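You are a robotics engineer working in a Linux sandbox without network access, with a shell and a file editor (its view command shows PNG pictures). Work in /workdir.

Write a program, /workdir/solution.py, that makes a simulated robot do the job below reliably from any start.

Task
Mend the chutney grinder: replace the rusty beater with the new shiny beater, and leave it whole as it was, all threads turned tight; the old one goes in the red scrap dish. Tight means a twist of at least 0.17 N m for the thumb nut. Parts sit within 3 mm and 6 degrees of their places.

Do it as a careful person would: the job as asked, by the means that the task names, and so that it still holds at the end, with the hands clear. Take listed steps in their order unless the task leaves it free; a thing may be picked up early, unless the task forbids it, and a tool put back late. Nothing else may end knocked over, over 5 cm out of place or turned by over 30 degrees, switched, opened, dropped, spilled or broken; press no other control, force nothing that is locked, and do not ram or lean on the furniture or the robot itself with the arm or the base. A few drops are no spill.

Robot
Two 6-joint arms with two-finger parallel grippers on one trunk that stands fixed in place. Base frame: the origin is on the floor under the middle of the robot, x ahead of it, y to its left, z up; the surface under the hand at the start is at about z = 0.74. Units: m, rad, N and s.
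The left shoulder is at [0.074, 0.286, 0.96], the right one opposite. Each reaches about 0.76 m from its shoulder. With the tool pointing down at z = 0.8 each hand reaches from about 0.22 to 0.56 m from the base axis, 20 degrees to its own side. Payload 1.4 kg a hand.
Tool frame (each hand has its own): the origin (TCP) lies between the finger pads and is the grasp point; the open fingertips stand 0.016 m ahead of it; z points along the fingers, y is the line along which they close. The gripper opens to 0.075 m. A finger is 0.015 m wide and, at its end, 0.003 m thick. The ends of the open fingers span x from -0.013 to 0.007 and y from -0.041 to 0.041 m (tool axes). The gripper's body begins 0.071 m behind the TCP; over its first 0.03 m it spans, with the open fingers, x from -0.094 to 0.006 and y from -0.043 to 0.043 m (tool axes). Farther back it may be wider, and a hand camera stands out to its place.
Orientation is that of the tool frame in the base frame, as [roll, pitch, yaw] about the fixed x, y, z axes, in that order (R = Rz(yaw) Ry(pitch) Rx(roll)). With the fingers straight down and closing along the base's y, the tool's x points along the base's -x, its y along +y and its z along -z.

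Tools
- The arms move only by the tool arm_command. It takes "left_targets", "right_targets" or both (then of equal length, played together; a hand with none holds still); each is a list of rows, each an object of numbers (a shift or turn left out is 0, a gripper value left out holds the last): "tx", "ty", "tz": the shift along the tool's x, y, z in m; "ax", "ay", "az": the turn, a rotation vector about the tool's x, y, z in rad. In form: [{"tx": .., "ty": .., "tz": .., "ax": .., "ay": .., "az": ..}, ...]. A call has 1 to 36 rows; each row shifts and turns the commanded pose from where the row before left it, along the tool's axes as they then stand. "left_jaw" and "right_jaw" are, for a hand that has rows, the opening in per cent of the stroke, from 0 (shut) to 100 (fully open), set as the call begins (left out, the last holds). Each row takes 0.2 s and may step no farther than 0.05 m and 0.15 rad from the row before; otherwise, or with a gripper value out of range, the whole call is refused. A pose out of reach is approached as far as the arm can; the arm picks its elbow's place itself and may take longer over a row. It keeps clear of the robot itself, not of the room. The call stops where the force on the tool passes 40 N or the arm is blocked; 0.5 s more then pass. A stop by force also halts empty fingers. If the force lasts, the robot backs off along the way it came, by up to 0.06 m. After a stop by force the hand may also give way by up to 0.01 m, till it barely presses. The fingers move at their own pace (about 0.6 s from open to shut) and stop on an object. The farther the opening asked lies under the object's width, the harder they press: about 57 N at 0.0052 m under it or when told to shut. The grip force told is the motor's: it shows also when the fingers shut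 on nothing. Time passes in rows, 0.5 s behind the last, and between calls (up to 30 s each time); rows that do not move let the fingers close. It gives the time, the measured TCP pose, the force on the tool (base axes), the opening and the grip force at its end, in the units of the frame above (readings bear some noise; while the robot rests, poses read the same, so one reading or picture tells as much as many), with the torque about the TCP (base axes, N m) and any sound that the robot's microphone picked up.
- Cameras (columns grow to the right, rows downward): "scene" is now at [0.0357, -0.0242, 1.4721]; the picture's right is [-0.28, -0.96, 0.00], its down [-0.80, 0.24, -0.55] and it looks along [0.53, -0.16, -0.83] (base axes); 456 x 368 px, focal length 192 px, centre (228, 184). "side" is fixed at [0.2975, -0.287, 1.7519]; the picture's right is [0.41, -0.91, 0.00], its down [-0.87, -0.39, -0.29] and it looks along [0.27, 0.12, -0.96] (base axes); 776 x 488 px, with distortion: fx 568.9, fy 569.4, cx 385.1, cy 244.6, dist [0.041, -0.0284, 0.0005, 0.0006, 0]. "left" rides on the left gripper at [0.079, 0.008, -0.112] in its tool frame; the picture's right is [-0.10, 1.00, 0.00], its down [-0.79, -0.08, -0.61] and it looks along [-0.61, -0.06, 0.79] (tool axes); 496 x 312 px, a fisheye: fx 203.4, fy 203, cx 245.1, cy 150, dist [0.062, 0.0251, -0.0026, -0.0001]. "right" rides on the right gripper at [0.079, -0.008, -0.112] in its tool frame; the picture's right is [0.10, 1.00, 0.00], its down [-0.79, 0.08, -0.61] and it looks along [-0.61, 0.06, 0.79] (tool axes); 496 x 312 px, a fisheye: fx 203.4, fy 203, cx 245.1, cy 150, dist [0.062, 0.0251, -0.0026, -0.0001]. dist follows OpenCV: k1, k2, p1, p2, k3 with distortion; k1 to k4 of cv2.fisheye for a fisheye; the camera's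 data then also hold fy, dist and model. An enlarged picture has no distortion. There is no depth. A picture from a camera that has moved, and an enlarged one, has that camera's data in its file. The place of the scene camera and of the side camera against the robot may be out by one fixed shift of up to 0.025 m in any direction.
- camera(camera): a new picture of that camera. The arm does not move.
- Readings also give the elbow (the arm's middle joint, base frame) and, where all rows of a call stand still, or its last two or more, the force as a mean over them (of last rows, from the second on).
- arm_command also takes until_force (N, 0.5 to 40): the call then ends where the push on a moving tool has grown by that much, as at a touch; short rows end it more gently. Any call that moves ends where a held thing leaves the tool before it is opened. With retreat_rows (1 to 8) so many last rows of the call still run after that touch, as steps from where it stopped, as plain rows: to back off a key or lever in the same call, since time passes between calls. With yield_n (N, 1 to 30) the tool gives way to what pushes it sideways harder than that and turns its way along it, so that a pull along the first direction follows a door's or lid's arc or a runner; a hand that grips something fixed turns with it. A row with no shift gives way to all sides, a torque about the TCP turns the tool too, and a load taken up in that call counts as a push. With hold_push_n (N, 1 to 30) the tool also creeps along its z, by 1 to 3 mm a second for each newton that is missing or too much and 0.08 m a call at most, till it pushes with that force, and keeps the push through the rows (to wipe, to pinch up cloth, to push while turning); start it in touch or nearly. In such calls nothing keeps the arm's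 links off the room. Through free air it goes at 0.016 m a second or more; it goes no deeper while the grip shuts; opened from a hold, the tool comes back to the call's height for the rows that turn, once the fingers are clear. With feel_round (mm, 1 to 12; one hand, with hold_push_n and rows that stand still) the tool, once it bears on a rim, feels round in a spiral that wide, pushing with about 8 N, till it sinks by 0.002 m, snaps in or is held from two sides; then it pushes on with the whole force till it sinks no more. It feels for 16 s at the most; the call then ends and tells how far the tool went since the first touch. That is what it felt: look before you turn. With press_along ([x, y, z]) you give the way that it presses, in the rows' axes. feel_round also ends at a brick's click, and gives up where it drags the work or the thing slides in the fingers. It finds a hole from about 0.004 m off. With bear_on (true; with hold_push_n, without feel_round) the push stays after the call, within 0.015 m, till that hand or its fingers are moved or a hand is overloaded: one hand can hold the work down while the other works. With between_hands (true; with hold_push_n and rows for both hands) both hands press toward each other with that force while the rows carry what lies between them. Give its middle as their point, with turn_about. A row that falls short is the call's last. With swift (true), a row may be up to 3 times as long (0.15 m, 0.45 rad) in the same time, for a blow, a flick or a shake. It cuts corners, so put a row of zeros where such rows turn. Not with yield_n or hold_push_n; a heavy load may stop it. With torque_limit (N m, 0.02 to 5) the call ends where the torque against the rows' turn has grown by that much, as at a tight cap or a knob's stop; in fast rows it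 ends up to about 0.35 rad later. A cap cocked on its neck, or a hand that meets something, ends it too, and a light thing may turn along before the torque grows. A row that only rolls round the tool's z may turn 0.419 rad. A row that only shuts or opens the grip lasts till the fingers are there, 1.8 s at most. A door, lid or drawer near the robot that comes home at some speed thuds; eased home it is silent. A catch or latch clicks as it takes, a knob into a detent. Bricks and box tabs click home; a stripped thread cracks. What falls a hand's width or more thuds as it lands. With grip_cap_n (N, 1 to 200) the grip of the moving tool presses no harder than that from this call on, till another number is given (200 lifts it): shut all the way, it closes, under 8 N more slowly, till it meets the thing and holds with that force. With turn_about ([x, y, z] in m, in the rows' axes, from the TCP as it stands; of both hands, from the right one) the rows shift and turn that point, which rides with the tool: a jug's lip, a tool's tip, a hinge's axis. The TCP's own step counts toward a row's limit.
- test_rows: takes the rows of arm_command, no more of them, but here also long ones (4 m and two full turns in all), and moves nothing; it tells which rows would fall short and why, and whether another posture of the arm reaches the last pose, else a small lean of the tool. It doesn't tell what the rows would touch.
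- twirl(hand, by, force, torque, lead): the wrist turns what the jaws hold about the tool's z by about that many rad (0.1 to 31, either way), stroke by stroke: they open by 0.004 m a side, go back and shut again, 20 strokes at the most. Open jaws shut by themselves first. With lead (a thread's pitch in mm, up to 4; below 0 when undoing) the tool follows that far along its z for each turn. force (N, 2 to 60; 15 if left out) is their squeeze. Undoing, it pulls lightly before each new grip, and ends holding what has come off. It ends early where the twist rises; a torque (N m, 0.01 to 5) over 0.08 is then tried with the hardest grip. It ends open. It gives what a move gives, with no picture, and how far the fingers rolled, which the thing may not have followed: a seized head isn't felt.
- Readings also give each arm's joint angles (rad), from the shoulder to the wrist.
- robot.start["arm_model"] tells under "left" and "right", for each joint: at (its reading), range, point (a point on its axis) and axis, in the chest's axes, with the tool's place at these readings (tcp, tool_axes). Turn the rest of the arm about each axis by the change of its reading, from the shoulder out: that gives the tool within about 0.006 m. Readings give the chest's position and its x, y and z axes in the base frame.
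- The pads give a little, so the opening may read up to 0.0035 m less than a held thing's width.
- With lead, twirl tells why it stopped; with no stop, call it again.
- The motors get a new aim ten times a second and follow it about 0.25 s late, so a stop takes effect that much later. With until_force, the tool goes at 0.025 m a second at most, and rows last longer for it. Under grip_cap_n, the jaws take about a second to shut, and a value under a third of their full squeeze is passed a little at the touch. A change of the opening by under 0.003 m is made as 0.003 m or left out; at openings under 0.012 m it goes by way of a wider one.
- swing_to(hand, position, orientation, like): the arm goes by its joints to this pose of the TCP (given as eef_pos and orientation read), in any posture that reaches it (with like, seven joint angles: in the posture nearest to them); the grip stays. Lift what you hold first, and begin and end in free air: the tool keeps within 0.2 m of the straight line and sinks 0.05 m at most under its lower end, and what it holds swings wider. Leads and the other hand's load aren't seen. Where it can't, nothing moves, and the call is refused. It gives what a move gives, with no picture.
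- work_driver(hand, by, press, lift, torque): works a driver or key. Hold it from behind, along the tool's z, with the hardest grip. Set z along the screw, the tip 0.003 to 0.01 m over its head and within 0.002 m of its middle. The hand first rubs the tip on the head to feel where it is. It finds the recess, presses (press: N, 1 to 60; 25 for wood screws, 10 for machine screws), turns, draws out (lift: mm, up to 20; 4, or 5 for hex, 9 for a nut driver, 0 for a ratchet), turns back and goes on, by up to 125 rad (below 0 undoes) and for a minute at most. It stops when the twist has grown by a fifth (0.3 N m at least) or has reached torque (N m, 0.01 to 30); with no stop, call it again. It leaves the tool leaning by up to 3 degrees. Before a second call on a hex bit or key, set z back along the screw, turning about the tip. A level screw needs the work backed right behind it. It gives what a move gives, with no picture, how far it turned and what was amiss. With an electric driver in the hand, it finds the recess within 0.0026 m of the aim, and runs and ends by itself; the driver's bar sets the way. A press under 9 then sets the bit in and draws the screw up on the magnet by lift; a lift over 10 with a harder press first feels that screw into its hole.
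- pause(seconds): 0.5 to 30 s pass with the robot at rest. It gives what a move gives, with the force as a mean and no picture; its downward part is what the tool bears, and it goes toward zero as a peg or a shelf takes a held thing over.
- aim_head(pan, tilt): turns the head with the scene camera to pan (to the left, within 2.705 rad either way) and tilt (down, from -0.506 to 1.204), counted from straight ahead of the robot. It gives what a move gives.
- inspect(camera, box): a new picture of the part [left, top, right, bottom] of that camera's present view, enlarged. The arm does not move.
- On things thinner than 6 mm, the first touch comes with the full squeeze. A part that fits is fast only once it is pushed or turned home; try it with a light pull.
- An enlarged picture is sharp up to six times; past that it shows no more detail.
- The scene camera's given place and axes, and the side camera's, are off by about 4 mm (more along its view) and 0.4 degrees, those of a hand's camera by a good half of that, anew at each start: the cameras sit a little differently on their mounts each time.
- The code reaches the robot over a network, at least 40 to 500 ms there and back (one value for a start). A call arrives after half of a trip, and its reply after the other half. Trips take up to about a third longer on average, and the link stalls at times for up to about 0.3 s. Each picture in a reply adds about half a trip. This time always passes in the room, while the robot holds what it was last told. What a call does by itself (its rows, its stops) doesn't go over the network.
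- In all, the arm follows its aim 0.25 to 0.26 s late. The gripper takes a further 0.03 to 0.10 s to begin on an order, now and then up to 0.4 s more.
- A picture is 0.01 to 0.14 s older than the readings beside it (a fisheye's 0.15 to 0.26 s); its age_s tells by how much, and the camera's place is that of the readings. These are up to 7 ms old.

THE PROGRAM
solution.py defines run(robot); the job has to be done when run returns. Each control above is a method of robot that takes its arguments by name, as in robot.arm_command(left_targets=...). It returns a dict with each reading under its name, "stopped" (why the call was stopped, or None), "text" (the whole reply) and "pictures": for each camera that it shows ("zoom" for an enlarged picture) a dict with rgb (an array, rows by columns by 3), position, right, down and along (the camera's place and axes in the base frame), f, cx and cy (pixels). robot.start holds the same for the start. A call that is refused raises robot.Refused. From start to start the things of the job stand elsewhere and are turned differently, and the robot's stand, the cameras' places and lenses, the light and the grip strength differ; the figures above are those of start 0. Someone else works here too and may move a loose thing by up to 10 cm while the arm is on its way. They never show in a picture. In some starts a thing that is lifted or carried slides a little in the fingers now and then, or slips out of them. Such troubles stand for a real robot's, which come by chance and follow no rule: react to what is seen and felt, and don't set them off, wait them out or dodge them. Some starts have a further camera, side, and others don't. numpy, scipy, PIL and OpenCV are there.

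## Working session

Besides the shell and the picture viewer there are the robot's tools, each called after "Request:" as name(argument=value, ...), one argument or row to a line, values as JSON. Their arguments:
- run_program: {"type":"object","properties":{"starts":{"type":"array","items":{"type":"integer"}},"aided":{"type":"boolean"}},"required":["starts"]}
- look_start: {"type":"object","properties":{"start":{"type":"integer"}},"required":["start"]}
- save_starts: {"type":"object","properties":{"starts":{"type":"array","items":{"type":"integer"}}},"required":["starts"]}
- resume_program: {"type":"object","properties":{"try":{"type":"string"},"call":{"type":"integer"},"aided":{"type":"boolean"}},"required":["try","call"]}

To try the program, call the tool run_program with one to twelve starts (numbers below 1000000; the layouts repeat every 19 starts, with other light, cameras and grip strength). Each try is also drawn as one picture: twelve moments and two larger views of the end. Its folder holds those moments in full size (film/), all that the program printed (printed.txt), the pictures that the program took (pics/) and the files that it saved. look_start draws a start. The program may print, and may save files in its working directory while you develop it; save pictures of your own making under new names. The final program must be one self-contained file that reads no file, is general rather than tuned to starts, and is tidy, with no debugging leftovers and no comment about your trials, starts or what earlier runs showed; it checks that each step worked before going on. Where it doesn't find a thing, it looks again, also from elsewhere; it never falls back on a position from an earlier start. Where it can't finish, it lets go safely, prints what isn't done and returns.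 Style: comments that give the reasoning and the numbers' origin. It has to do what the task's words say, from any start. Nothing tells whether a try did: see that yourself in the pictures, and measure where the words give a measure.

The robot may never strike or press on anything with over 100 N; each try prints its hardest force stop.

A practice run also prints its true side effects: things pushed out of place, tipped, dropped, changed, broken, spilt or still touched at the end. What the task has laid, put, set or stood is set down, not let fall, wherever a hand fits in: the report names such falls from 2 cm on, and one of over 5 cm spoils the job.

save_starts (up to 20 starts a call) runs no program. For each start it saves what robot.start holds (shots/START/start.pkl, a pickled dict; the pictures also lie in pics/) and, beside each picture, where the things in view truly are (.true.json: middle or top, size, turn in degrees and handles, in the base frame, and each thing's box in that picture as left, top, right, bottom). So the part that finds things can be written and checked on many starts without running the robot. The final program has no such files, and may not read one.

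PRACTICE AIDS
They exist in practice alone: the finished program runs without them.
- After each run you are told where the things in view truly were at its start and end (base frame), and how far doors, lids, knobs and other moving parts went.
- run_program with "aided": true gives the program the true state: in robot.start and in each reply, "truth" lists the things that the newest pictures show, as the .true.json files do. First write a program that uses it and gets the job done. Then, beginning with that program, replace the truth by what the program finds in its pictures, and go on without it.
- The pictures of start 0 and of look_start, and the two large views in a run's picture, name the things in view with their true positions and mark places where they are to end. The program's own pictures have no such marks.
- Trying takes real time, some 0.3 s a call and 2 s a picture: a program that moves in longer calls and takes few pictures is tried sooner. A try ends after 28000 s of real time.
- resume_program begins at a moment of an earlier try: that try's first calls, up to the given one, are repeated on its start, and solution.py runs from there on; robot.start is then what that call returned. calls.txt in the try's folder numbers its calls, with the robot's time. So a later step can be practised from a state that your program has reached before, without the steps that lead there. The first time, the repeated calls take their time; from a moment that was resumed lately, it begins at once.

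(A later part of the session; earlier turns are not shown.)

```bash
cd /workdir && wc -l src/*.py src/head.txt dev/final_b.py && cat dev/tum2.py && cat dev/drops.py | head -60
```

```text
   192 src/p1_geom.py
   196 src/p2_calib.py
   233 src/p3_arm.py
   259 src/p4_sight.py
    85 src/p5_shapes.py
   579 src/p6_bench.py
    40 src/p7_moves.py
   639 src/p8_job.py
    13 src/p9_run.py
    15 src/head.txt
  2046 dev/final_b.py
  4297 total
import os
os.environ['OMP_NUM_THREADS']=os.environ['OPENBLAS_NUM_THREADS']='1'
import sys; sys.path.insert(0,'/workdir/dev')
from drops import *
from lib import *
import time
cv2.setNumThreads(1)
def one(i):
    c=cases()[i]; V=views(c); t0=time.process_time()
    job=lib.load_state(None,'/workdir/runs/%s/state_20.pkl'%c['run'])[2]; hand,bench=job.right,job.bench; hand.held=None
    B=Bench()
    for a in ('nut','collar','old','new','lid','jar','tray','dish','stud','holder'):
        o=getattr(bench,a); o.tumbled=False
        if a in ('nut','collar','old','new'): o.loose_shape=getattr(B,a).loose_shape; o.outline=getattr(B,a).outline; o.at=None; o.in_jar=False
    part={'thumb nut':bench.nut,'collar':bench.collar,'rusty beater':bench.old}[c['name']]
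    stud=c['stud']; bench.stud.at.p[:]=stud; bench.jar.at.p[:2]=stud[:2]
    for o,z in ((bench.old,0),(bench.collar,0.018))[:{'thumb nut':2,'collar':1,'rusty beater':0}[c['name']]]: o.put(stud+z*UP,np.eye(3),True)
    around=stud-FLANGE_HEIGHT*UP if c['inside'] else at_height(c['targets'][-1],0.744)
    it=iter(V); hand.overlook=lambda *a: True; hand.look=lambda *a: next(it)
    lib.log_tumbled=lambda h,p,v,a,f: L.append(f); L=[]
    seen=hand.sight_tumbled(part,around); s=L[0]; t1=time.process_time()
    tj=[v.truth.get('chutney jar') for v in V]; tj=[t for t in tj if t]
    off=at_height(np.array(tj[0]['centre'])-0.023*heading(np.radians(tj[0]['yaw']))-c['stud'],0) if tj else 0
    d=s.p+s.R[:,2]*part.height/2+off-c['true']['centre']
    ok=np.linalg.norm(d)<0.007 and min(abs(np.degrees(s.tilt)-c['true']['tilt']),abs(180-np.degrees(s.tilt)-c['true']['tilt']) if c['name']=='collar' else 99)<15
    txt='%d %s %s %s d=%s tilt %.0f/%d fit %.2f seen %d stud %d tum %d cpu %.0f'%(i,'ok ' if ok else 'BAD',c['name'][-6:],'IN' if c['inside'] else 'out',(d*1000).round(0),np.degrees(s.tilt),c['true']['tilt'],s.fit,seen,part.in_jar,part.tumbled,t1-t0)
    if seen and part.tumbled:
        plan=hand.plan_tumbled_grasp(part); lib.dbg=lambda *a: L.append(' '.join(map(str,a[1:-1]))); lib.log_plan(hand,part,plan); txt+=' | '+str(L[-1])
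        if plan:
            hand.held=part; hand.hold=Sighting((part.at.p-plan.p)@plan.R,plan.R.T@part.at.R); hand.p,hand.R=plan.p,plan.R; hand.reply=dict(hand.reply,right_width=plan.detail[1])
            t2=time.process_time(); q=job.on_tray()
            txt+=' | down '+('none' if q is None else 'tilt %.0f lean %.2f cost %.2f'%(np.degrees(hand.held_at((q.p,q.R)).tilt),np.arctan2(-q.R[2,0],-q.R[2,2]),q.cost))+' cpu %.0f+%.0f'%(t2-t1,time.process_time()-t2)
    return txt
if __name__=='__main__':
    from multiprocessing import Pool
    ids=[int(a) for a in sys.argv[1:]] or range(len(cases()))
    with Pool(2) as P:
        for r in P.imap(one,ids): print(r,flush=True)
import sys; sys.path.insert(0,'/workdir/dev')
import glob,pickle,re,os
import numpy as np
import lib
def cases(run='052'):
    out=[]
    for d in sorted(glob.glob('/workdir/runs/%s_start*'%run),key=lambda s:int(s.split('start')[-1])):
        cur=None
        for l in open(d+'/out.txt'):
            if l.startswith('DROP'): cur=dict(run=d.split('/')[-1],nums=[],drop=l.strip()); out.append(cur)
            m=re.match(r'SHOT (.*) (True|False) (\d+)',l)
            if m:
                n=int(m.group(3)); cur['nums'].append(n); D=pickle.load(open(d+'/views/%03d.d'%n,'rb'))
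                t=D.pop('true'); cur.setdefault('targets',[]).append(D['target']); cur.update(D)
                if t: cur['true']=t
    return out
def views(c): return [lib.load_view('/workdir/runs/%s/views/%03d.pkl'%(c['run'],n)) for n in c['nums']]
if __name__=='__main__':
    for i,c in enumerate(cases(*sys.argv[1:])):
        t=c.get('true') or {}
        print(i,c['run'],c['name'],'IN' if c['inside'] else 'out',c['nums'],t.get('centre'),'tilt',t.get('tilt'),'r=%.0f'%(1000*lib.flat_distance(t['centre'],c['stud'])) if t and c['inside'] else '')
```

```bash
cd /workdir && cat src/p4_sight.py
```

```text
# ---------------------------------------------------------------- finding things by their edges

def blocked(eye, points, solid):
    """Whether a convex solid (rows of normal and offset, normal . x <= offset) hides each point."""
    start = solid[:, 3] - solid[:, :3] @ eye
    closing = (points - eye) @ solid[:, :3].T
    share = start / np.where(np.abs(closing) < 1e-12, 1e-12, closing)
    enters = np.where(closing < 0, share, 0).max(-1)
    leaves = np.where(closing >= 0, share, 1).min(-1)
    return enters < leaves


def gripper_solids(opening):
    """The gripper's body and fingers in the tool's axes, about 1 mm larger than they are.

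    A finger is a wedge, straight on the camera's side and flaring at 45 degrees on the far side;
    it thickens slowly at first, then fast.
    """
    gap = opening / 2
    solids = [[[0, 0, 1, -0.065], [1, 0, 0, 0.01], [-1, 0, 0, 0.07], [0, 1, 0, 0.048], [0, -1, 0, 0.048]]]
    for s in (1, -1):
        wedge = [[0, 0, 1, 0.0165], [1, 0, 0, 0.0065], [-1, 0, 1, 0.021], [0, -s, 0, 0.0003 - gap]]
        solids += [wedge + [[0, s, 0.2, gap + 0.0072]], wedge + [[0, s, 0.52, gap + 0.004], [0, s, 0, gap + 0.027]]]
    return [np.array(solid) for solid in solids]


def edge_field(image, blur):
    """Edges as complex numbers of twice their normal's angle, about 1 on a clean edge of any contrast."""
    image = cv2.GaussianBlur(np.log(image + 25.0, dtype=np.float32), (0, 0), blur)
    slope = (cv2.Sobel(image, -1, 1, 0, scale=0.125) + 1j * cv2.Sobel(image, -1, 0, 1, scale=0.125)) * blur
    energy = (np.abs(slope) ** 2).sum(-1)
    # Dividing by the energy round about keeps each edge's peak and plays down busy reflections;
    # 0.015 is about the slope that the cameras' grain makes.
    return (slope ** 2).sum(-1) / (0.5 * energy + cv2.GaussianBlur(energy, (0, 0), 2.5 * blur) + 0.015 ** 2)


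class Sheet:
    """A level piece of the room, as pictures look when they are laid flat on it (rows y, columns x)."""

    def __init__(self, low, high, step):
        self.step = step
        self.x, self.y = (np.arange(a, b + step / 2, step) for a, b in zip(low[:2], high[:2]))

    def points(self, z):
        return np.stack(np.broadcast_arrays(self.x[None, :], self.y[:, None], z), -1)

    def cells(self, offsets):
        return np.rint(offsets[..., :2] / self.step).astype(int)

    def lay(self, view, z):
        """The picture on the level z, and where it shows that level."""
        points = self.points(z)
        pixels = view.project(points)
        shown = view.shows(points, pixels)
        distance = np.linalg.norm(points[shown] - view.p, axis=-1).mean() if shown.any() else 1.0
        blur = max(0.35 * self.step * view.f[0] / distance, 0.4)
        return view.sample(cv2.GaussianBlur(view.rgb.astype(np.float32), (0, 0), blur), pixels), shown

    def edges(self, views, z):
        """The views' mean edge field on the level z; near views count most."""
        total, weights = 0, 0
        for view in views:
            image, shown = self.lay(view, z)
            sharpness = (view.f[0] * self.step / np.linalg.norm(self.points(z) - view.p, axis=-1)) ** 2
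            weight = ndimage.binary_erosion(shown, iterations=2) * np.minimum(sharpness, 2)
            total, weights = total + weight * edge_field(image, 1.0), weights + weight
        return (total / (weights + 0.15 * np.max(weights) + 1e-6)).astype(np.complex64)


class Shape:
    """A thing's edges in its own axes (z up from its foot), and the solids that hide them."""

    def __init__(self, spacing, yaws=1, period=2 * np.pi):
        self.spacing = spacing                          # between edge points
        self.yaws = np.arange(yaws) * period / yaws     # the turns that a search tries
        self.points, self.tangents, self.on_top = np.zeros((0, 3)), np.zeros((0, 3)), np.zeros(0, bool)
        self.walls, self.solids = [], []

    def path(self, corners, on_top=True):
        """An edge through these corners; on_top marks those seen from every side."""
        corners = np.array(corners, float)
        length = np.r_[0, np.cumsum(np.linalg.norm(np.diff(corners, axis=0), axis=1))]
        count = max(int(length[-1] / self.spacing), 2)
        at = (np.arange(count) + 0.5) * length[-1] / count
        points, ahead = (np.stack([np.interp(s, length, c) for c in corners.T], 1) for s in (at, at + 1e-6))
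        self.points = np.r_[self.points, points]
        self.tangents = np.r_[self.tangents, (ahead - points) / 1e-6]
        self.on_top = np.r_[self.on_top, np.full(count, on_top)]
        return self

    def ring(self, radius, z, on_top=True):
        return self.path([radius * heading(a) + z * UP for a in np.linspace(0, 2 * np.pi, 121)], on_top)

    def cylinder(self, radius, low, high):
        """An upright wall: it has two outlines, and hides what is behind it."""
        self.walls.append((radius, low, high))
        sides = [[*heading(a), 0.96 * radius] for a in np.arange(16) * np.pi / 8]
        self.solids.append(np.array(sides + [[0, 0, 1, high - 0.0003], [0, 0, -1, -low - 0.0003]]))
        return self

    def block(self, low, high):
        self.solids.append(np.c_[np.r_[np.eye(3), -np.eye(3)], np.r_[high, np.negative(low)] - 0.0003])
        return self

    def seen_from(self, eye):
        points, tangents = [self.points], [self.tangents]
        for radius, low, high in self.walls:
            if np.hypot(*eye[:2]) > 1.5 * radius:
                heights = np.arange(low + self.spacing / 2, high, self.spacing)[:, None] * UP
                for s in (1, -1):
                    side = np.arctan2(eye[1], eye[0]) + s * np.arccos(radius / np.hypot(*eye[:2]))
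                    points.append(radius * heading(side) + heights)
                    tangents.append(UP + 0 * heights)
        points, tangents = np.concatenate(points), np.concatenate(tangents)
        seen = np.ones(len(points), bool)
        for solid in self.solids:
            seen &= ~blocked(eye, points, solid)
        return points[seen], tangents[seen]


class Sighting:
    """Where a thing is (its foot p and its axes R), with the edge strength found at each point in view."""

    def __init__(self, p, R, strengths=()):
        self.p, self.R = np.array(p, float), R
        self.fit = np.sum(strengths) / (len(strengths) + 10)        # 0 to about 1
        # Rivals are ranked by what they explain beyond chance (0.3 a point, in a busy patch);
        # by the mean, a pose would gain from turning its faint edges out of sight.
        self.evidence = np.sum(strengths) - 0.3 * len(strengths)

    @property
    def yaw(self):
        return np.arctan2(self.R[1, 0] - self.R[0, 1], self.R[0, 0] + self.R[1, 1])

    @property
    def tilt(self):
        return np.arccos(np.clip(self.R[2, 2], -1, 1))


def strongest(sightings):
    return max(sightings, key=lambda sighting: sighting.evidence)


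def edge_profiles(shape, view, p, R, nudge, reach):
    """Across each visible edge point: offsets, the edge strength there, and how the offset grows
    with the pose and with a nudge of the picture (in rad). Offsets count in widths of the blur."""
    points, tangents = shape.seen_from((view.p - p) @ R)
    arms, tangents = points @ R.T, tangents @ R.T
    pixels = view.project(p + arms)
    shown = view.shows(p + arms, pixels)
    arms, tangents, pixels = arms[shown], tangents[shown], pixels[shown]
    by_shift = np.stack([view.project(p + arms + 1e-5 * axis) - pixels for axis in np.eye(3)], -1) / 1e-5
    normal = np.einsum("nij,nj->ni", by_shift, tangents) @ [[0, 1], [-1, 0]]
    normal /= np.linalg.norm(normal, axis=1, keepdims=True) + 1e-9
    slope = np.einsum("ni,nij->nj", normal, by_shift)
    scale = view.f[0] / np.linalg.norm(p - view.p)
    blur = float(np.clip(np.round(0.3 * shape.spacing * scale) * 0.4, 0.8, 2.0))
    if blur not in view.fields:
        field = edge_field(view.rgb, blur)
        view.fields[blur] = np.stack([field.real, field.imag], -1).astype(np.float32)
    offsets = np.linspace(-1, 1, 41) * (reach * scale + 3 * blur)
    across = (pixels + nudge * view.f)[:, None] + offsets[:, None] * normal[:, None]
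    strength = np.maximum((view.sample(view.fields[blur], across) @ [1, 1j] * (normal @ [1, -1j])[:, None] ** 2).real, 0)
    return offsets / blur + 0 * strength, strength, np.c_[slope, np.cross(arms, slope)] / blur, normal * view.f / blur


def refine(shape, views, start, spread, reach):
    """Pulls a sighting onto the edges in the views.

    spread tells how far it may be off (x, y, z, then the three turns); reach is how far round each
    edge point the search goes. Each point is drawn to the edges near it, over a narrowing range.
    The gears' play leaves each picture out by about 0.003 rad, so each may shift by itself too.
    """
    spread = np.r_[spread, np.full(2 * len(views), 0.003 if len(views) > 1 else 1e-6)]
    p, R, x = start.p, start.R, np.zeros(len(spread))
    for share in (1.0, 0.5, 0.2, 0.0):
        parts = [edge_profiles(shape, view, p, R, x[6 + 2 * i:8 + 2 * i], share * reach) for i, view in enumerate(views)]
        offsets, strength, by_pose, by_nudge = zip(*parts)
        offsets, strength = np.concatenate(offsets), np.concatenate(strength)
        slopes = np.c_[np.concatenate(by_pose), block_diag(*by_nudge)]
        if len(slopes) < 15:
            return Sighting(start.p, start.R)
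        step = np.zeros(len(x))
        for narrow in (0.5, 0.5, 0.35, 0.35, 0.25, 0.25):
            width = np.maximum(narrow * offsets[:, -1], 1.0)
            pull = strength ** 3 * np.exp(-0.5 * ((offsets - (slopes @ step)[:, None]) / width[:, None]) ** 2)
            target = (pull * offsets).sum(1) / (pull.sum(1) + 1e-9)
            # Neighbouring points err alike, so each counts for less than its own width would say.
            weight = 0.3 * pull.max(1) / (pull.max(1) + 0.1) / width ** 2
            normal = slopes.T @ (weight[:, None] * slopes) + np.diag(spread ** -2.0)
            step = np.linalg.solve(normal, slopes.T @ (weight * target) - x / spread ** 2)
        x += step
        p, R = start.p + x[:3], turn(x[3:6]) @ start.R
    near = np.abs(offsets - (slopes @ step)[:, None]) < 0.6
    found = Sighting(p, R, (strength * near).max(1))
    found.nudges = x[6:].reshape(-1, 2)  # DEV
    return found


def best_yaw(shape, views, p):
    """The yaw at which an upright thing at p fits best."""
    def evidence(yaw):
        strength = np.concatenate([edge_profiles(shape, view, p, rot_z(yaw), np.zeros(2), 0)[1] for view in views])
        return Sighting(p, rot_z(yaw), strength[:, 12:29].max(1)).evidence
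    return max(shape.yaws, key=evidence)


def match(edges, offsets, directions):
    """How well a pattern of edge points (offsets in cells, x and y) lies on the field, with its origin on each cell."""
    half = np.abs(offsets).max()
    pattern = np.zeros((2 * half + 1, 2 * half + 1), np.complex64)
    np.add.at(pattern, tuple(offsets.T[::-1] + half), -(directions @ [1, 1j, 0]) ** 2)
    return sum(cv2.filter2D(np.ascontiguousarray(part(edges)), -1, np.ascontiguousarray(part(pattern)),
                            borderType=cv2.BORDER_CONSTANT) for part in (np.real, np.imag))


def peaks_of(scores, count, size, mode="nearest"):
    peaks = np.argwhere(scores == ndimage.maximum_filter(scores, size, mode=mode))
    return [tuple(peak) for peak in peaks[np.argsort(-scores[tuple(peaks.T)])[:count]]]


def search(shape, views, sheet, z, count):
    """The places on the sheet where an upright thing with its foot on the level z fits, the best first."""
    yaws, points, tangents = shape.yaws, shape.points[shape.on_top], shape.tangents[shape.on_top]
    levels = np.rint(points[:, 2] / (1.5 * sheet.step))
    scores = np.zeros((len(yaws), len(sheet.y), len(sheet.x)), np.float32)
    for level in np.unique(levels):
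        here = levels == level
        edges = sheet.edges(views, z + points[here, 2].mean())
        for score, yaw in zip(scores, yaws):
            score += match(edges, sheet.cells(points[here] @ rot_z(yaw).T), tangents[here] @ rot_z(yaw).T)
    peaks = peaks_of(scores, count, (3, 5, 5), ("wrap", "nearest", "nearest"))
    return [Sighting([sheet.x[j], sheet.y[i], z], rot_z(yaws[k])) for k, i, j in peaks]


def search_tumbled(shape, views, places, count):
    """Like search(), for a thing that lies any way up with its middle on one of a block of places.

    Turns are tried 15 degrees apart. Each picture is laid flat and matched with the edges as they would show in it.
    """
    around, middle = places.mean((0, 1, 2)), shape.points[:, 2].max() / 2 * UP
    reach = np.ptp(places[..., 0]) / 2 + 0.04
    sheet = Sheet(around - reach, around + reach, 1.2 * shape.spacing)
    fields = [sheet.edges([view], around[2]) for view in views]
    cells = [np.clip(sheet.cells(view.carry(places, around[2]) - around + reach), 0, len(sheet.x) - 2) for view in views]
    turns = [turn(tilt * axis) @ rot_z(yaw) for tilt in np.linspace(0, np.pi, 13)
             for axis in circle(1, int(24 * np.sin(tilt)) + 1) for yaw in shape.yaws[::3]]
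    scores, best = np.zeros(places.shape[:3]), np.zeros(places.shape[:3], int)
    for i, R in enumerate(turns):
        score = 0
        for view, field, cell in zip(views, fields, cells):
            points, tangents = shape.seen_from((view.p - around) @ R + middle)
            at, ahead = (view.carry(around + (p - middle) @ R.T, around[2]) for p in (points, points + 1e-5 * tangents))
            directions = (ahead - at) / np.maximum(np.linalg.norm(ahead - at, axis=1, keepdims=True), 1e-5)
            score = score + match(field, sheet.cells(at - around), directions)[cell[..., 1], cell[..., 0]]
        best[score > scores], scores = i, np.maximum(score, scores)
    return [Sighting(places[peak] - turns[best[peak]] @ middle, turns[best[peak]]) for peak in peaks_of(scores, count, 3)]
```

```bash
cd /workdir && cat src/p6_bench.py
```

```text
# ---------------------------------------------------------------- the bench

def posts_at(points, radius, height):
    return [(x, y, radius, height) for x, y, _ in points]


class Thing:
    """A thing's edges, its bulk as upright posts (x, y, radius, height), and where it was last known."""

    def __init__(self, name, shape, posts):
        self.name, self.at, self.lost, self.in_jar = name, None, False, False
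        self.tumbled = False        # it has fallen, and lies askew or loose in the jar
        self.reshape(shape, posts)

    def reshape(self, shape, posts):
        self.shape, self.posts = shape, np.array(posts, float)
        self.radius = (np.hypot(self.posts[:, 0], self.posts[:, 1]) + self.posts[:, 2]).max()
        self.height = self.posts[:, 3].max()

    @property
    def middle(self):
        return self.at.p + self.at.R[:, 2] * self.height / 2

    def placed_posts(self):
        if self.lost:       # it may be anywhere round there
            return np.array([[*self.at.p[:2], self.radius + 0.1, self.at.p[2] + self.height]])
        feet = self.at.p + self.posts[:, :2] @ rot_z(self.at.yaw)[:, :2].T
        return np.c_[feet[:, :2], self.posts[:, 2], feet[:, 2] + self.posts[:, 3]]


class Part(Thing):
    """A thing that gets picked up. The jaws read `width` on it, with the fingertips `grip` over its foot.

    Deep in the jar the hand must `lean`, or its fingers' flare meets the rim.
    """

    def __init__(self, name, shape, posts, width, grip, lean=0.0, on_stud=None):
        super().__init__(name, shape, posts)
        self.width, self.grip, self.lean = width, grip, lean
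        self.loose_shape, self.stud_shape = shape, on_stud or shape
        self.outline = np.r_[shape.points[::4], circle(posts[0][2], 12)]

    def put(self, p, R, in_jar=False):
        self.at, self.in_jar = Sighting(p, R), in_jar
        self.shape = self.stud_shape if in_jar else self.loose_shape

    def holds(self, azimuth):
        """Ways to take hold: a cost, the point between the fingertips, the hand's yaw, the width there."""
        return [(0.0, self.at.p + self.grip * UP, azimuth + roll, self.width) for roll in np.arange(-8, 9) * 0.2]

    def tumbled_holds(self):
        """In the part's own axes: a point on the axis, the line along which the fingers close, the width there."""
        return ([(self.height / 2, across, self.width) for across in circle(1, 42)]
                + [(self.height / 2, side * UP, self.height - 0.001) for side in (1, -1)])


class Lid(Part):
    def holds(self, azimuth):
        return [(0.0, self.at.p + self.grip * UP, self.at.yaw + flip, self.width) for flip in (0, np.pi)]


class Beater(Part):
    def __init__(self, name):
        blades = [(r * x, r * y, 0) for r in (0.014, 0.022, 0.030) for x, y, _ in circle(1, 4)]
        super().__init__(name, BEATER, [(0, 0, 0.009, BEATER_HEIGHT)] + posts_at(blades, 0.005, 0.0095),
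                         0.0169, 0.011, 0.38, BEATER_ON_STUD)

    def holds(self, azimuth):
        """Over the low blades the fingers get 3.5 mm more of the hub. A blade is for a hub out of reach."""
        p, yaw = self.at.p, self.at.yaw
        holds = [(0.0, p + 0.0075 * UP, yaw + side * np.pi / 2, self.width) for side in (1, -1)]
        holds += [(0.25, *hold[1:]) for hold in super().holds(azimuth)]
        for quarter in range(4):
            point = p - 0.026 * heading(yaw + quarter * np.pi / 2) + (0.0015, 0.004)[quarter % 2] * UP
            holds += [(0.6 + 0.2 * abs(off), point, yaw + quarter * np.pi / 2 + off, 0.0075)
                      for off in np.arange(-3, 4) * 0.2]
        return holds

    def tumbled_holds(self):
        """By the hub, from either end, so that the fingertips stop short of the blades."""
        return [(z, side * heading(yaw + off), self.width) for z, yaw in ((0.012, 0), (0.016, np.pi / 2), (0.001, np.pi / 2))
                for side in (1, -1) for off in np.arange(-2, 3) * 0.2]


LID_POSTS = [(0, 0, 0.056, 0.012), (0, 0, 0.063, 0.012), (0.081, 0, 0.018, 0.012), (0, 0, 0.02, 0.04)]
HANDLE_POSTS = [(r, 0, 0.015, 0.115) for r in (0.072, 0.087, 0.102)]
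CLOSED_JAR_POSTS = [(0, 0, 0.070, 0.02), (0, 0, 0.063, 0.116), (0, 0, 0.02, 0.144)] + HANDLE_POSTS
OPEN_JAR_POSTS = [(0, 0, 0.070, 0.02)] + posts_at(circle(0.0565, 60), 0.003, 0.111) + HANDLE_POSTS


class Bench:
    """The things of the job, as far as they have been found."""

    def __init__(self):
        self.jar = Thing("jar", CLOSED_JAR, CLOSED_JAR_POSTS)
        self.tray = Thing("tray", TRAY, posts_at(TRAY.points[::2], 0.005, 0.016))
        self.dish = Thing("scrap dish", DISH, posts_at(DISH.points[::2], 0.004, 0.022))
        self.stud = Thing("stud", STUD, [(0, 0, 0.01, STUD_HEIGHT)])
        self.stud.in_jar = True
        self.lid = Lid("lid", LID, LID_POSTS, 0.0133, 0.0235, 0.0, LID_ON_JAR)
        self.nut = Part("thumb nut", NUT, [(0, 0, 0.012, NUT_HEIGHT)], 0.0228, 0.003)
        self.collar = Part("collar", COLLAR, [(0, 0, 0.01, COLLAR_HEIGHT)], 0.0186, 0.0015, 0.3, COLLAR_ON_STUD)
        self.old, self.new = Beater("rusty beater"), Beater("shiny beater")
        self.parts = [self.lid, self.nut, self.collar, self.old, self.new]
        self.holder = None          # the other hand, as a Thing, while it holds the jar's handle
        self.limit = -np.inf        # the hands keep left of this y: the bench ends at the tray's far side

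    def centre_jar_on(self, p):
        """The held jar gives way by some millimetres as it is worked on; all that is in it tells by how much."""
        for thing in [self.jar, self.stud] + [part for part in self.parts if part.in_jar]:
            thing.at.p[:2] = p[:2]

    def lies_in(self, vessel, p, margin=0.005):
        """Whether a point is that far inside the rim of the tray or the dish."""
        half = np.abs(vessel.shape.points[:, :2]).max(0) - margin
        return bool(vessel.at) and np.all(np.abs((p - vessel.at.p) @ vessel.at.R)[:2] < half)

    def level(self, p):
        """The height of what a thing lying at p rests on. Far out, the arm's frame is off by some millimetres."""
        return next((vessel.at.p[2] + FLOOR for vessel in (self.tray, self.dish) if self.lies_in(vessel, p)), TABLE_Z)

    def in_bowl(self, p):
        return bool(self.holder) and flat_distance(p, self.stud.at.p) < MOUTH_RADIUS and p[2] > TABLE_Z + 0.03

    def patches(self, last):
        """Points 0.1 m apart, outward from this one, as far as the bench goes and the other arm leaves room."""
        low = (self.tray.at.p[0] - 0.13, self.limit)
        high = (0.85, self.jar.at.p[1] + 0.12 if self.holder else 0.25)
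        points = [last + (x, y, 0) for x, y in product(np.arange(-6, 7) * 0.1, repeat=2)]
        return sorted((p for p in points if np.all((low < p[:2]) & (p[:2] < high))), key=lambda p: flat_distance(p, last))

    def lying_besides(self, thing):
        """The other parts that are known to lie loose somewhere."""
        return [part for part in self.parts if part.at and part is not thing and not part.in_jar]

    def posts(self, ignoring=()):
        things = [self.jar, self.tray, self.dish, self.holder] + self.lying_besides(None)
        things += [self.lid] * (self.lid.in_jar and self.jar.shape is OPEN_JAR)
        things += [self.stud] * any(part.tumbled for part in self.parts)     # else the fingers work right at it
        return np.concatenate([np.array([[0, 0, 0, 0.0]])] + [
            thing.placed_posts() for thing in things if thing and thing.at and thing not in ignoring])


def room_between(points, posts):
    """The least distance from points to posts (negative inside one)."""
    aside = np.hypot(points[:, :1] - posts[:, 0], points[:, 1:2] - posts[:, 1]) - posts[:, 2]
    above = points[:, 2:] - posts[:, 3]
    return float(np.where((aside > 0) & (above > 0), np.hypot(aside, above), np.maximum(aside, above)).min())


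def finger_points(opening):
    depth = np.linspace(0, 0.07, 11)
    outer = opening / 2 + np.clip(0.52 * depth - 0.0035, 0.003 + 0.2 * depth, 0.027)
    return np.concatenate([np.c_[x + 0 * depth, s * outer, 0.0145 - depth]
                           for s in (1, -1) for x in (0.006, -0.55 * depth, -0.005 - 1.1 * depth)])


def body_points(opening):
    """The gripper's rail, its motor with the wrist, and the camera on its stalk, in the tool's axes."""
    half = max(0.043, opening / 2 + 0.027)
    rail = [(x, y, z) for x in (-0.094, -0.06, -0.027, 0.006) for y in np.linspace(-half, half, 5) for z in (-0.058, -0.095)]
    motor = [point + (-0.044, 0, z) for point in circle(0.045, 8) for z in (-0.13, -0.17, -0.21)]
    camera = [(0.079 + x, y, -0.112 + z) for x in (-0.04, -0.011, 0.008) for y in (-0.02, 0.02) for z in (-0.01, 0.008)]
    return np.array(rail + motor + camera)


def grasp_pose(point, yaw, lean):
    """The tool pose with the fingertips' lowest corner level with the point and the pads centred over it."""
    R = down(yaw, lean)
    return at_height(point - R @ (0.007 * lean, 0, 0.0145), point[2] - R[2] @ (0.006, 0, 0.0145)), R


def locate(thing, views, around, within, spread, taken=()):
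    """Sightings of an upright thing with its foot near a point but not on one that is taken, the best first."""
    shape, step = thing.shape, 0.7 * thing.shape.spacing
    sheet = Sheet(around - thing.radius - within, around + thing.radius + within, step)
    found = []

    def best_with(starts, reach):
        found.extend(refine(shape, views, start, spread, reach) for start in starts)
        found.sort(key=lambda sighting: -sighting.evidence)
        return found[0]

    guesses = search(shape, views, sheet, around[2], count=40)
    guesses.sort(key=lambda guess: any(flat_distance(guess.p, p) < 0.012 for p in taken))
    best = best_with(guesses[:3], 3 * step)
    # Rings that lie close together can be taken for each other, which puts the thing a little aside,
    # too near or too far. They also outweigh the edges that tell its turn. So all that is tried again.
    for _ in range(3):
        before = best
        if len(shape.yaws) > 1:
            best = best_with([Sighting(best.p, rot_z(best_yaw(shape, views, best.p)))], step)
        ray = best.p + np.median(shape.points[:, 2]) * UP - views[0].p
        level = best.p + ray / ray[2] * (around[2] - best.p[2])
        shifts = [rise * ray / ray[2] for rise in (-1.5 * spread[2], 0, 1.5 * spread[2])]
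        shifts += list(circle(3 * step, 6)) if len(views) == 1 else []
        best = best_with([Sighting(level + shift, rot_z(best.yaw)) for shift in shifts], 1.5 * step)
        if flat_distance(best.p, before.p) < step:
            break
    return found


def locate_tumbled(part, views, around, taken):
    """The best sighting of a part that lies any way up, within 0.06 m of a point of the floor but not on one that is taken."""
    shape, sheet = part.loose_shape, Sheet(around - 0.06, around + 0.06, 0.002)
    places = np.array([sheet.points(around[2] + rise) for rise in np.arange(0.005, 0.052, 0.002)])

    def best_of(starts, reach):
        found = [refine(shape, views, start, [0.003] * 3 + [0.15] * 3, reach) for start in starts]
        return strongest([Sighting(around, np.eye(3))] + [sighting for sighting in found if all(
            np.linalg.norm(sighting.p + part.height / 2 * sighting.R[:, 2] - p) > 0.011 for p in taken)])

    best = best_of(search_tumbled(shape, views, places, count=60), 3 * shape.spacing)
    # A part looks much the same from both ends; a beater does if its pairs of blades change places.
    flipped = Sighting(best.p + part.height * best.R[:, 2], best.R @ rot_x(np.pi) @ rot_z(np.pi / 2))
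    return best_of([best, flipped], 2 * shape.spacing)


def measure_hold(shape, view, guess):
    """A held part can slide between the pads: along them, and round the line that they close on."""
    p, R = view.tool
    found = refine(shape, [view], guess, [0.0015] * 3 + [0.03, 0.03, 0.1], 0.003)
    pads, slid = p + R @ (0, 0, 0.012), []
    for x, z, pitch in product((-0.005, 0, 0.005), (0, 0.005), (-0.25, 0, 0.25)):
        tip = turn(pitch * R[:, 1])
        start = Sighting(pads + tip @ (guess.p - pads) + R @ (x, 0, z), tip @ guess.R)
        slid.append(refine(shape, [view], start, [0.003] * 3 + [0.1] * 3, 0.003))
    slid = strongest(slid)
    slid = strongest([slid, refine(shape, [view], slid, [0.003] * 3 + [0.1] * 3, 0.002)])
    return slid if slid.evidence > 1.05 * found.evidence + 2 else found


# ---------------------------------------------------------------- a hand at the bench

class Slipped(Failed):
    """What the hand held has left it."""

    def __init__(self, part):
        super().__init__(f"the {part.name} slipped out of the fingers")
        self.part = part


Plan = namedtuple("Plan", "cost p R detail")

# The least fit that counts as a sighting: clean edges give 0.6 to 0.9, clutter gives about 0.3. A part
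# known to be on the stud may do with less, as the jar's wall hides and shades some of it.
SURE, LIKELY = 0.45, 0.35
TIGHT = 0.010       # the jaws' play round a part where room is short; elsewhere it is 0.016 m


class Hand(Arm):
    """An arm that knows what stands on the bench and what it holds."""

    def __init__(self, robot, hand, bench):
        super().__init__(robot, hand)
        self.bench, self.held, self.parked = bench, None, np.array([0.27, 0.31 * self.side, 1.0])
        self.hold, self.hold_width = None, 0.0      # the held part's pose in the tool's axes; the jaws' reading

    def _send(self, rows, jaw=None, **options):
        done = super()._send(rows, jaw, **options)
        if self.held and self.width < 0.5 * self.hold_width:
            part, p = self.held, self.held_at().p
            self.held = None
            part.put(at_height(p, self.bench.level(p)), np.eye(3))
            raise Slipped(part)
        return done

    def held_at(self, pose=None):
        p, R = pose or self.pose()
        return Sighting(p + R @ self.hold.p, R @ self.hold.R)

    def pose_for(self, p, R):
        """The tool pose that brings the held part to this pose."""
        R = R @ self.hold.R.T
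        return p - R @ self.hold.p, R

    def laying(self, spot, R):
        """A plan to lay the held part at the spot with the hand turned so, at a cost for its tilt and for a fall."""
        part, fingers = self.held, (finger_points(self.width) @ R[2]).min()
        at = self.held_at((np.zeros(3), R))
        lowest = at.p[2] + (part.outline @ at.R[2]).min()
        p = at_height(spot - at.p - part.height / 2 * at.R[:, 2], spot[2] - min(lowest, fingers))
        return Plan(2 * at.tilt + 100 * max(lowest - fingers, 0), p, R, None)

    def covers(self):
        solids = super().covers()
        for solid in self.held.loose_shape.solids if self.held else ():
            normals = solid[:, :3] @ self.hold.R.T
            solids.append(np.c_[normals, solid[:, 3] + normals @ self.hold.p + 0.001])
        return solids

    # ------------------------------------------------------------ finding room

    def clearance(self, poses, opening, ignoring=(), touching=False):
< truncated lines 295-316 >
...oom - plan.cost > best_worth:
                room = min(room, (self.clearance([(plan.p, plan.R)], opening, ignoring, True) - least) / 0.012)
                if room > 0 and room - plan.cost > best_worth:
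                    best, best_worth = plan, room - plan.cost
            if 1 - plan.cost <= best_worth:
                break
        return best

    def drawn_in(self, p, R, margin):
        """The pose, moved toward the shoulder as far as it takes to leave the joints this margin."""
        for pull in np.arange(0, 0.1, 0.002):
            nearer = p - pull * heading(self.azimuth(p))
            if self.margin(nearer, R) > margin - 1e-6:
                return nearer, R
        return p, R

    def above(self, p, R, rise):
        return self.drawn_in(p + rise * UP, R, min(0.1, self.margin(p, R)))

    def way_to(self, p, R, opening):
        """Up, across and down, no higher than it takes to pass everything by 2 cm."""
        start, ways = (self.p, self.R), []
        if flat_distance(self.p, p) < 0.01 and np.linalg.norm(turn_of(self.R.T @ R)) < 0.1:
            return self.line(start, (p, R))
        for z in np.arange(min(self.p[2], p[2]), 1.05, 0.015):
            first, last = self.above(*start, max(z - self.p[2], 0)), self.above(p, R, max(z - p[2], 0))
            margin = min(0.1, self.margin(*first), self.margin(*last))
            across = [self.drawn_in(*pose, margin) for pose in self.line(first, last, 0.03, 0.13)]
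            if min(self.margin(*pose) for pose in across) > -0.02:
                room = self.clearance([first] + across, opening)
                ways.append((room, self.line(start, first) + [first] + across + [last] + self.line(last, (p, R))))
                if room > 0.02:
                    break
        most = max([room for room, _ in ways], default=0)
        if most < 0.001:
            raise Failed(f"the {self.hand} hand has no clear way to {np.round(p, 2)}")
        return next(way for room, way in ways if room > min(most, 0.02) - 0.002)

    def travel(self, p, R, opening=None):
        for _ in range(3):
            self.unsure = True
            if self.follow(self.way_to(p, R, max(self.width, opening or 0)), rest=1, jaw=opening):
                return
        raise Failed(f"the {self.hand} arm is blocked on its way to {np.round(p, 2)}")

    def rise(self, height, step=0.02, **options):
        return self.move(*self.above(self.p, self.R, height), step=step, **options)

    def park(self):
        if np.linalg.norm(self.p - self.parked) > 0.02:
            self.travel(self.parked, down(0.0))

    # ------------------------------------------------------------ looking at things

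    def sight(self, thing, within=0.015, around=None):
        """Looks whether the thing is about where it is thought to be; if so, notes where exactly."""
        around = thing.at.p if around is None else around
        view = self.look(around + thing.height / 2 * UP, thing.radius + within)
        # A large thing shows its distance well; a small one is better placed by what it lies on.
        spread = [0.004, 0.004, 0.003 if thing.radius > 0.05 else 0.0015, 0.004, 0.004, 0.1]
        # The two beaters look alike, and their hubs like the collar.
        taken = [part.at.p for part in self.bench.lying_besides(thing) if part is not self.held and thing.radius < 0.05]
        sightings = locate(thing, [view], around, within, spread, taken)
        found = sightings[0]
        if thing.radius > 0.05 and not thing.lost and flat_distance(found.p, thing.at.p) < 0.02:
            # Few of its edges tell the turn, so a thing that hasn't moved has turned only if that shows clearly.
            kept = refine(thing.shape, [view], Sighting(found.p, rot_z(thing.at.yaw)), spread, 0.006)
            if abs(wrap(found.yaw - kept.yaw)) > 0.3 and kept.evidence > 0.9 * found.evidence:
                dbg("NOTE kept yaw", kept.evidence, found.evidence, kept.yaw, found.yaw)  # DEV
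                found = kept
        log_sighting(self, thing, view, [found] + sightings[1:])  # DEV
        if found.fit < (LIKELY if thing.in_jar and not thing.lost else SURE):
            return False
        thing.at, thing.lost = found, False
        if thing.in_jar:
            self.bench.centre_jar_on(thing.at.p)
        return True

    def still_there(self, thing):
        """Whether a large thing's edges, as far as they show from here, are where they were."""
        view = self.look()
        found = refine(thing.shape, [view], thing.at, [0.003] * 3 + [0.004, 0.004, 0.02], 0.005)
        log_sighting(self, thing, view, [found])  # DEV
        return found.fit > SURE and flat_distance(found.p, thing.at.p) < 0.008

    def overlook(self, target, radius, bearing=0.0, mouth=None):
        """Goes where the camera has a near, steep and open view of a patch, from the bearing if it can."""
        patch, place = target + np.r_[circle(radius, 12), circle(radius / 2, 6)], self.errors.camera_in_tool()[0]
        plans, self.lens.mouth = [], mouth
        for roll, lean, distance, ray in product((0, 0.6, -0.6, 1.2, -1.2), (0, 0.25, 0.5, 0.75), (0.2, 0.26, 0.33),
                                                 ((-0.15, 0, 1), (-0.4, 0, 1), (-0.4, 0.55, 1), (-0.4, -0.55, 1))):
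            R = down(self.azimuth(target) + roll, lean)
            ray = R @ ray / np.linalg.norm(ray)
            p = target - distance * ray - R @ place
            if p[2] > TABLE_Z + 0.08 and self.margin(p, R) > 0.05:
                lens = self.lens_at(p, R)
                hidden = 1 - lens.shows(patch, lens.project(patch)).mean()
                plans.append(Plan(hidden + distance / ray[2] ** 2 + 0.2 * abs(roll - bearing), p, R, None))
        plan = self.best_of(plans, self.width)
        if plan:
            self.travel(plan.p, plan.R)
        return plan is not None

    def view(self, thing, within=0.03):
        """Like sight(), but first goes where all of the thing shows."""
        return self.overlook(thing.middle, thing.radius + 0.01) and self.sight(thing, within)

    def find(self, thing):
        """Looks where the thing was last known, then searches the bench outward from there."""
        patches = self.bench.patches(thing.at.p)
        if thing.in_jar:
            if any(self.overlook(thing.middle, thing.radius, bearing) and self.sight(thing) for bearing in (0, -0.6, 0.6)):
                return
            raise Failed(f"the {thing.name} is not in its place")
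        thing.lost = True
        if self.view(thing):
            return
        for patches, bearing in ((patches[:9], 0.0), (patches[:9], -1.2), (patches[9:], 0.0)):
            for p in patches:
                p = at_height(p, self.bench.level(p) if isinstance(thing, Part) else TABLE_Z)
                if self.overlook(p + thing.height / 2 * UP, thing.radius + 0.05, bearing):
                    if self.sight(thing, 0.06, p) and self.view(thing):
                        return
                    thing.lost = True
        raise Failed(f"the {thing.name} is nowhere to be seen")

    def sight_tumbled(self, part, around):
        """Looks from four sides for a part that lies any way up round this point of the bench or of the jar's floor."""
        bench, shape, views = self.bench, part.loose_shape, []
        mouth = at_height(around, bench.jar.at.p[2] + RIM) if bench.in_bowl(around) else None
        for bearing in (1.2, 0.0, -0.6, -1.2):
            if self.overlook(around + 0.012 * UP, 0.05, bearing, mouth):
                views.append(self.look(around + 0.012 * UP, 0.065))
                views[-1].mouth = mouth
        if not views:
            return False
        found = locate_tumbled(part, views, around, [other.middle for other in bench.parts if other.at and other is not part])
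        log_tumbled(self, part, views, around, found)  # DEV
        if found.fit < SURE + 0.05:     # with so many ways to lie, clutter fits better too
            return False
        if part is bench.collar and found.tilt > np.pi / 2:     # its ends are alike
            found = Sighting(found.p + part.height * found.R[:, 2], found.R @ rot_x(np.pi))
        on_stud = bench.in_bowl(found.p) and flat_distance(found.p, bench.stud.at.p) < 0.004 and found.tilt < 0.15
        part.lost, part.tumbled = False, not on_stud and (found.tilt > 0.15 or found.p[2] > bench.level(found.p) + 0.006)
        part.put(found.p, found.R if part.tumbled else rot_z(found.yaw), on_stud)
        return True

    def find_tumbled(self, part):
        """Searches outward from where the part was last known; what is near the open jar is likely to be in it."""
        bench, last = self.bench, part.at.p
        places = [at_height(p, bench.level(p)) for p in bench.patches(last)[:16]]
        if bench.holder:
            places.insert(int(flat_distance(last, bench.stud.at.p) / 0.07), bench.stud.at.p - FLANGE_HEIGHT * UP)
        part.lost = True
        if not any(self.sight_tumbled(part, around) for around in places[:2] + places):
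            raise Failed(f"the {part.name} is nowhere to be seen")

    def check_hold(self):
        """Measures how the held part sits in the fingers, for it may have slid. False if it doesn't show."""
        part, guess = self.held, self.held_at()
        view = self.look(guess.p + guess.R[:, 2] * part.height / 2, part.radius + 0.012)
        view.covers = gripper_solids(self.width)
        found = measure_hold(part.loose_shape, view, guess)
        log_sighting(self, part, view, [found], guess)  # DEV
        if found.fit > SURE:
            p, R = view.tool
            self.hold = Sighting((found.p - p) @ R, R.T @ found.R)
        return found.fit > SURE

    # ------------------------------------------------------------ taking hold and letting go

    def plan_grasp(self, part, leans, yaws=None, dearest=np.inf):
        azimuth = self.azimuth(part.at.p)
        plans = [Plan(cost + 0.3 * abs(lean - leans[0]), *grasp_pose(point, yaw, lean), (point, width))
                 for cost, point, yaw, width in part.holds(azimuth) for lean in leans
                 if cost <= dearest and (yaws is None or abs(wrap(yaw - np.mean(yaws))) <= np.ptp(yaws) / 2)]
        return self.best_of(plans, part.width + 0.016, [part])

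    def plan_tumbled_grasp(self, part):
        """Prefers a hold by which the hand, leaning from -0.55 to 0.9 rad, can turn the part upright."""
        bench, axis, plans = self.bench, part.at.R[:, 2], []
        floor = bench.stud.at.p[2] - FLANGE_HEIGHT if bench.in_bowl(part.middle) else bench.level(part.middle)
        uprights = np.array([down(0, lean)[2] for lean in np.linspace(-0.55, 0.9, 15)])
        for (z, across, width), lean in product(part.tumbled_holds(), np.arange(-6, 10) * 0.1):
            point, across = part.at.p + z * axis, part.at.R @ across
            R = rot_z(np.arctan2(-across[0], across[1])) @ rot_x(np.arcsin(np.clip(across[2], -1, 1))) @ down(0, lean)
            if abs(across[2]) < 0.55 and (point - part.middle) @ R[:, 2] < 1e-4:
                p = point - R @ (0.001, 0, 0.0105)      # the fingertips go 4 mm past the point
                p[2] = max(p[2], floor + 0.0015 - (finger_points(width + TIGHT) @ R[2]).min())
                askew = np.arccos(np.clip((uprights @ (axis @ R)).max(), -1, 1))
                plans.append(Plan(0.5 * askew + 0.3 * abs(across[2]), p, R, (point, width)))
        # The jar's mouth hardly lets the fingers down to its floor; it gives way where they brush it.
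        return self.best_of(plans, part.width + TIGHT, [part], least=-0.003)

    def grasp(self, part, planner):
        """Shuts the fingers on the part, having seen it from just above. False if planner() has no way to."""
        opening = part.width + 0.016
        for _ in range(8):
            plan = planner()
            if plan is None:
                return False
            self.travel(*self.above(plan.p, plan.R, 0.04), opening)
            if not self.sight(part):
                self.find(part)
                continue
            first, plan = plan, planner()
            if plan is None or flat_distance(plan.p, first.p) > 0.008 or np.linalg.norm(turn_of(plan.R.T @ first.R)) > 0.25:
                continue        # it lies elsewhere than was thought: look again from over the new place
            if self.close_on(part, plan, opening):
                return True
        raise Failed(f"the fingers get no proper hold of the {part.name}")

    def close_on(self, part, plan, opening):
        """Comes down from over the planned hold and shuts; draws back if the jaws don't read the part's width."""
        self.move(*self.above(plan.p, plan.R, 0.015))
        if self.move(plan.p, plan.R, step=0.006, rest=1):
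            self.settle(0.0008, tries=3)
            point, width = plan.detail
            if abs(self.grip(0) - width) < 0.002:
                p, R = self.pose()
                centred = part.at.p - R[:, 1] * ((point - p) @ R[:, 1])      # the jaws centre what they close on
                self.held, self.hold_width = part, self.width
                self.hold = Sighting((centred - p) @ R, R.T @ part.at.R)
                return True
            self.grip(opening)
        self.rise(0.04)
        return False

    def let_go(self, in_jar=False):
        part, at = self.held, self.held_at()
        self.held = None
        part.put(at.p if in_jar else at_height(at.p, self.bench.level(at.p)), rot_z(at.yaw), in_jar)
        self.grip(self.hold_width + 0.016)

    def set_down(self, planner, onto):
        """Lowers the held part onto the place that planner() gives in the tray or dish, lets go and draws back."""
        def hover():
            plan = planner()
            if plan is None:
                raise Failed(f"there is no way to set the {self.held.name} down")
            self.travel(*self.above(plan.p, plan.R, 0.025))
            return plan

        slack = 0.005
        for tries in range(4):
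            plan, before = hover(), self.held_at()
            self.check_hold()
            if tries == 0 and not self.still_there(onto):
                self.find(onto)
                continue
            after = self.held_at()
            if np.linalg.norm(after.p - before.p) > 0.002 or np.linalg.norm(turn_of(after.R @ before.R.T)) > 0.06:
                plan = hover()
            self.settle(0.0015, tries=2, upright=False)
            self.move(plan.p - 0.001 * UP, plan.R, step=0.006, rest=1)
            if self.pose()[0][2] < plan.p[2] + slack:
                self.let_go()
                self.rise(0.04)
                return
            self.rise(0.04)     # something lies under it, so a part may have been moved
            for part in self.bench.lying_besides(self.held):
                self.find(part)
            slack = 0.015       # with all parts placed anew, what it meets can only be the floor
        raise Failed(f"the {self.held.name} doesn't come down on the {onto.name}")
```

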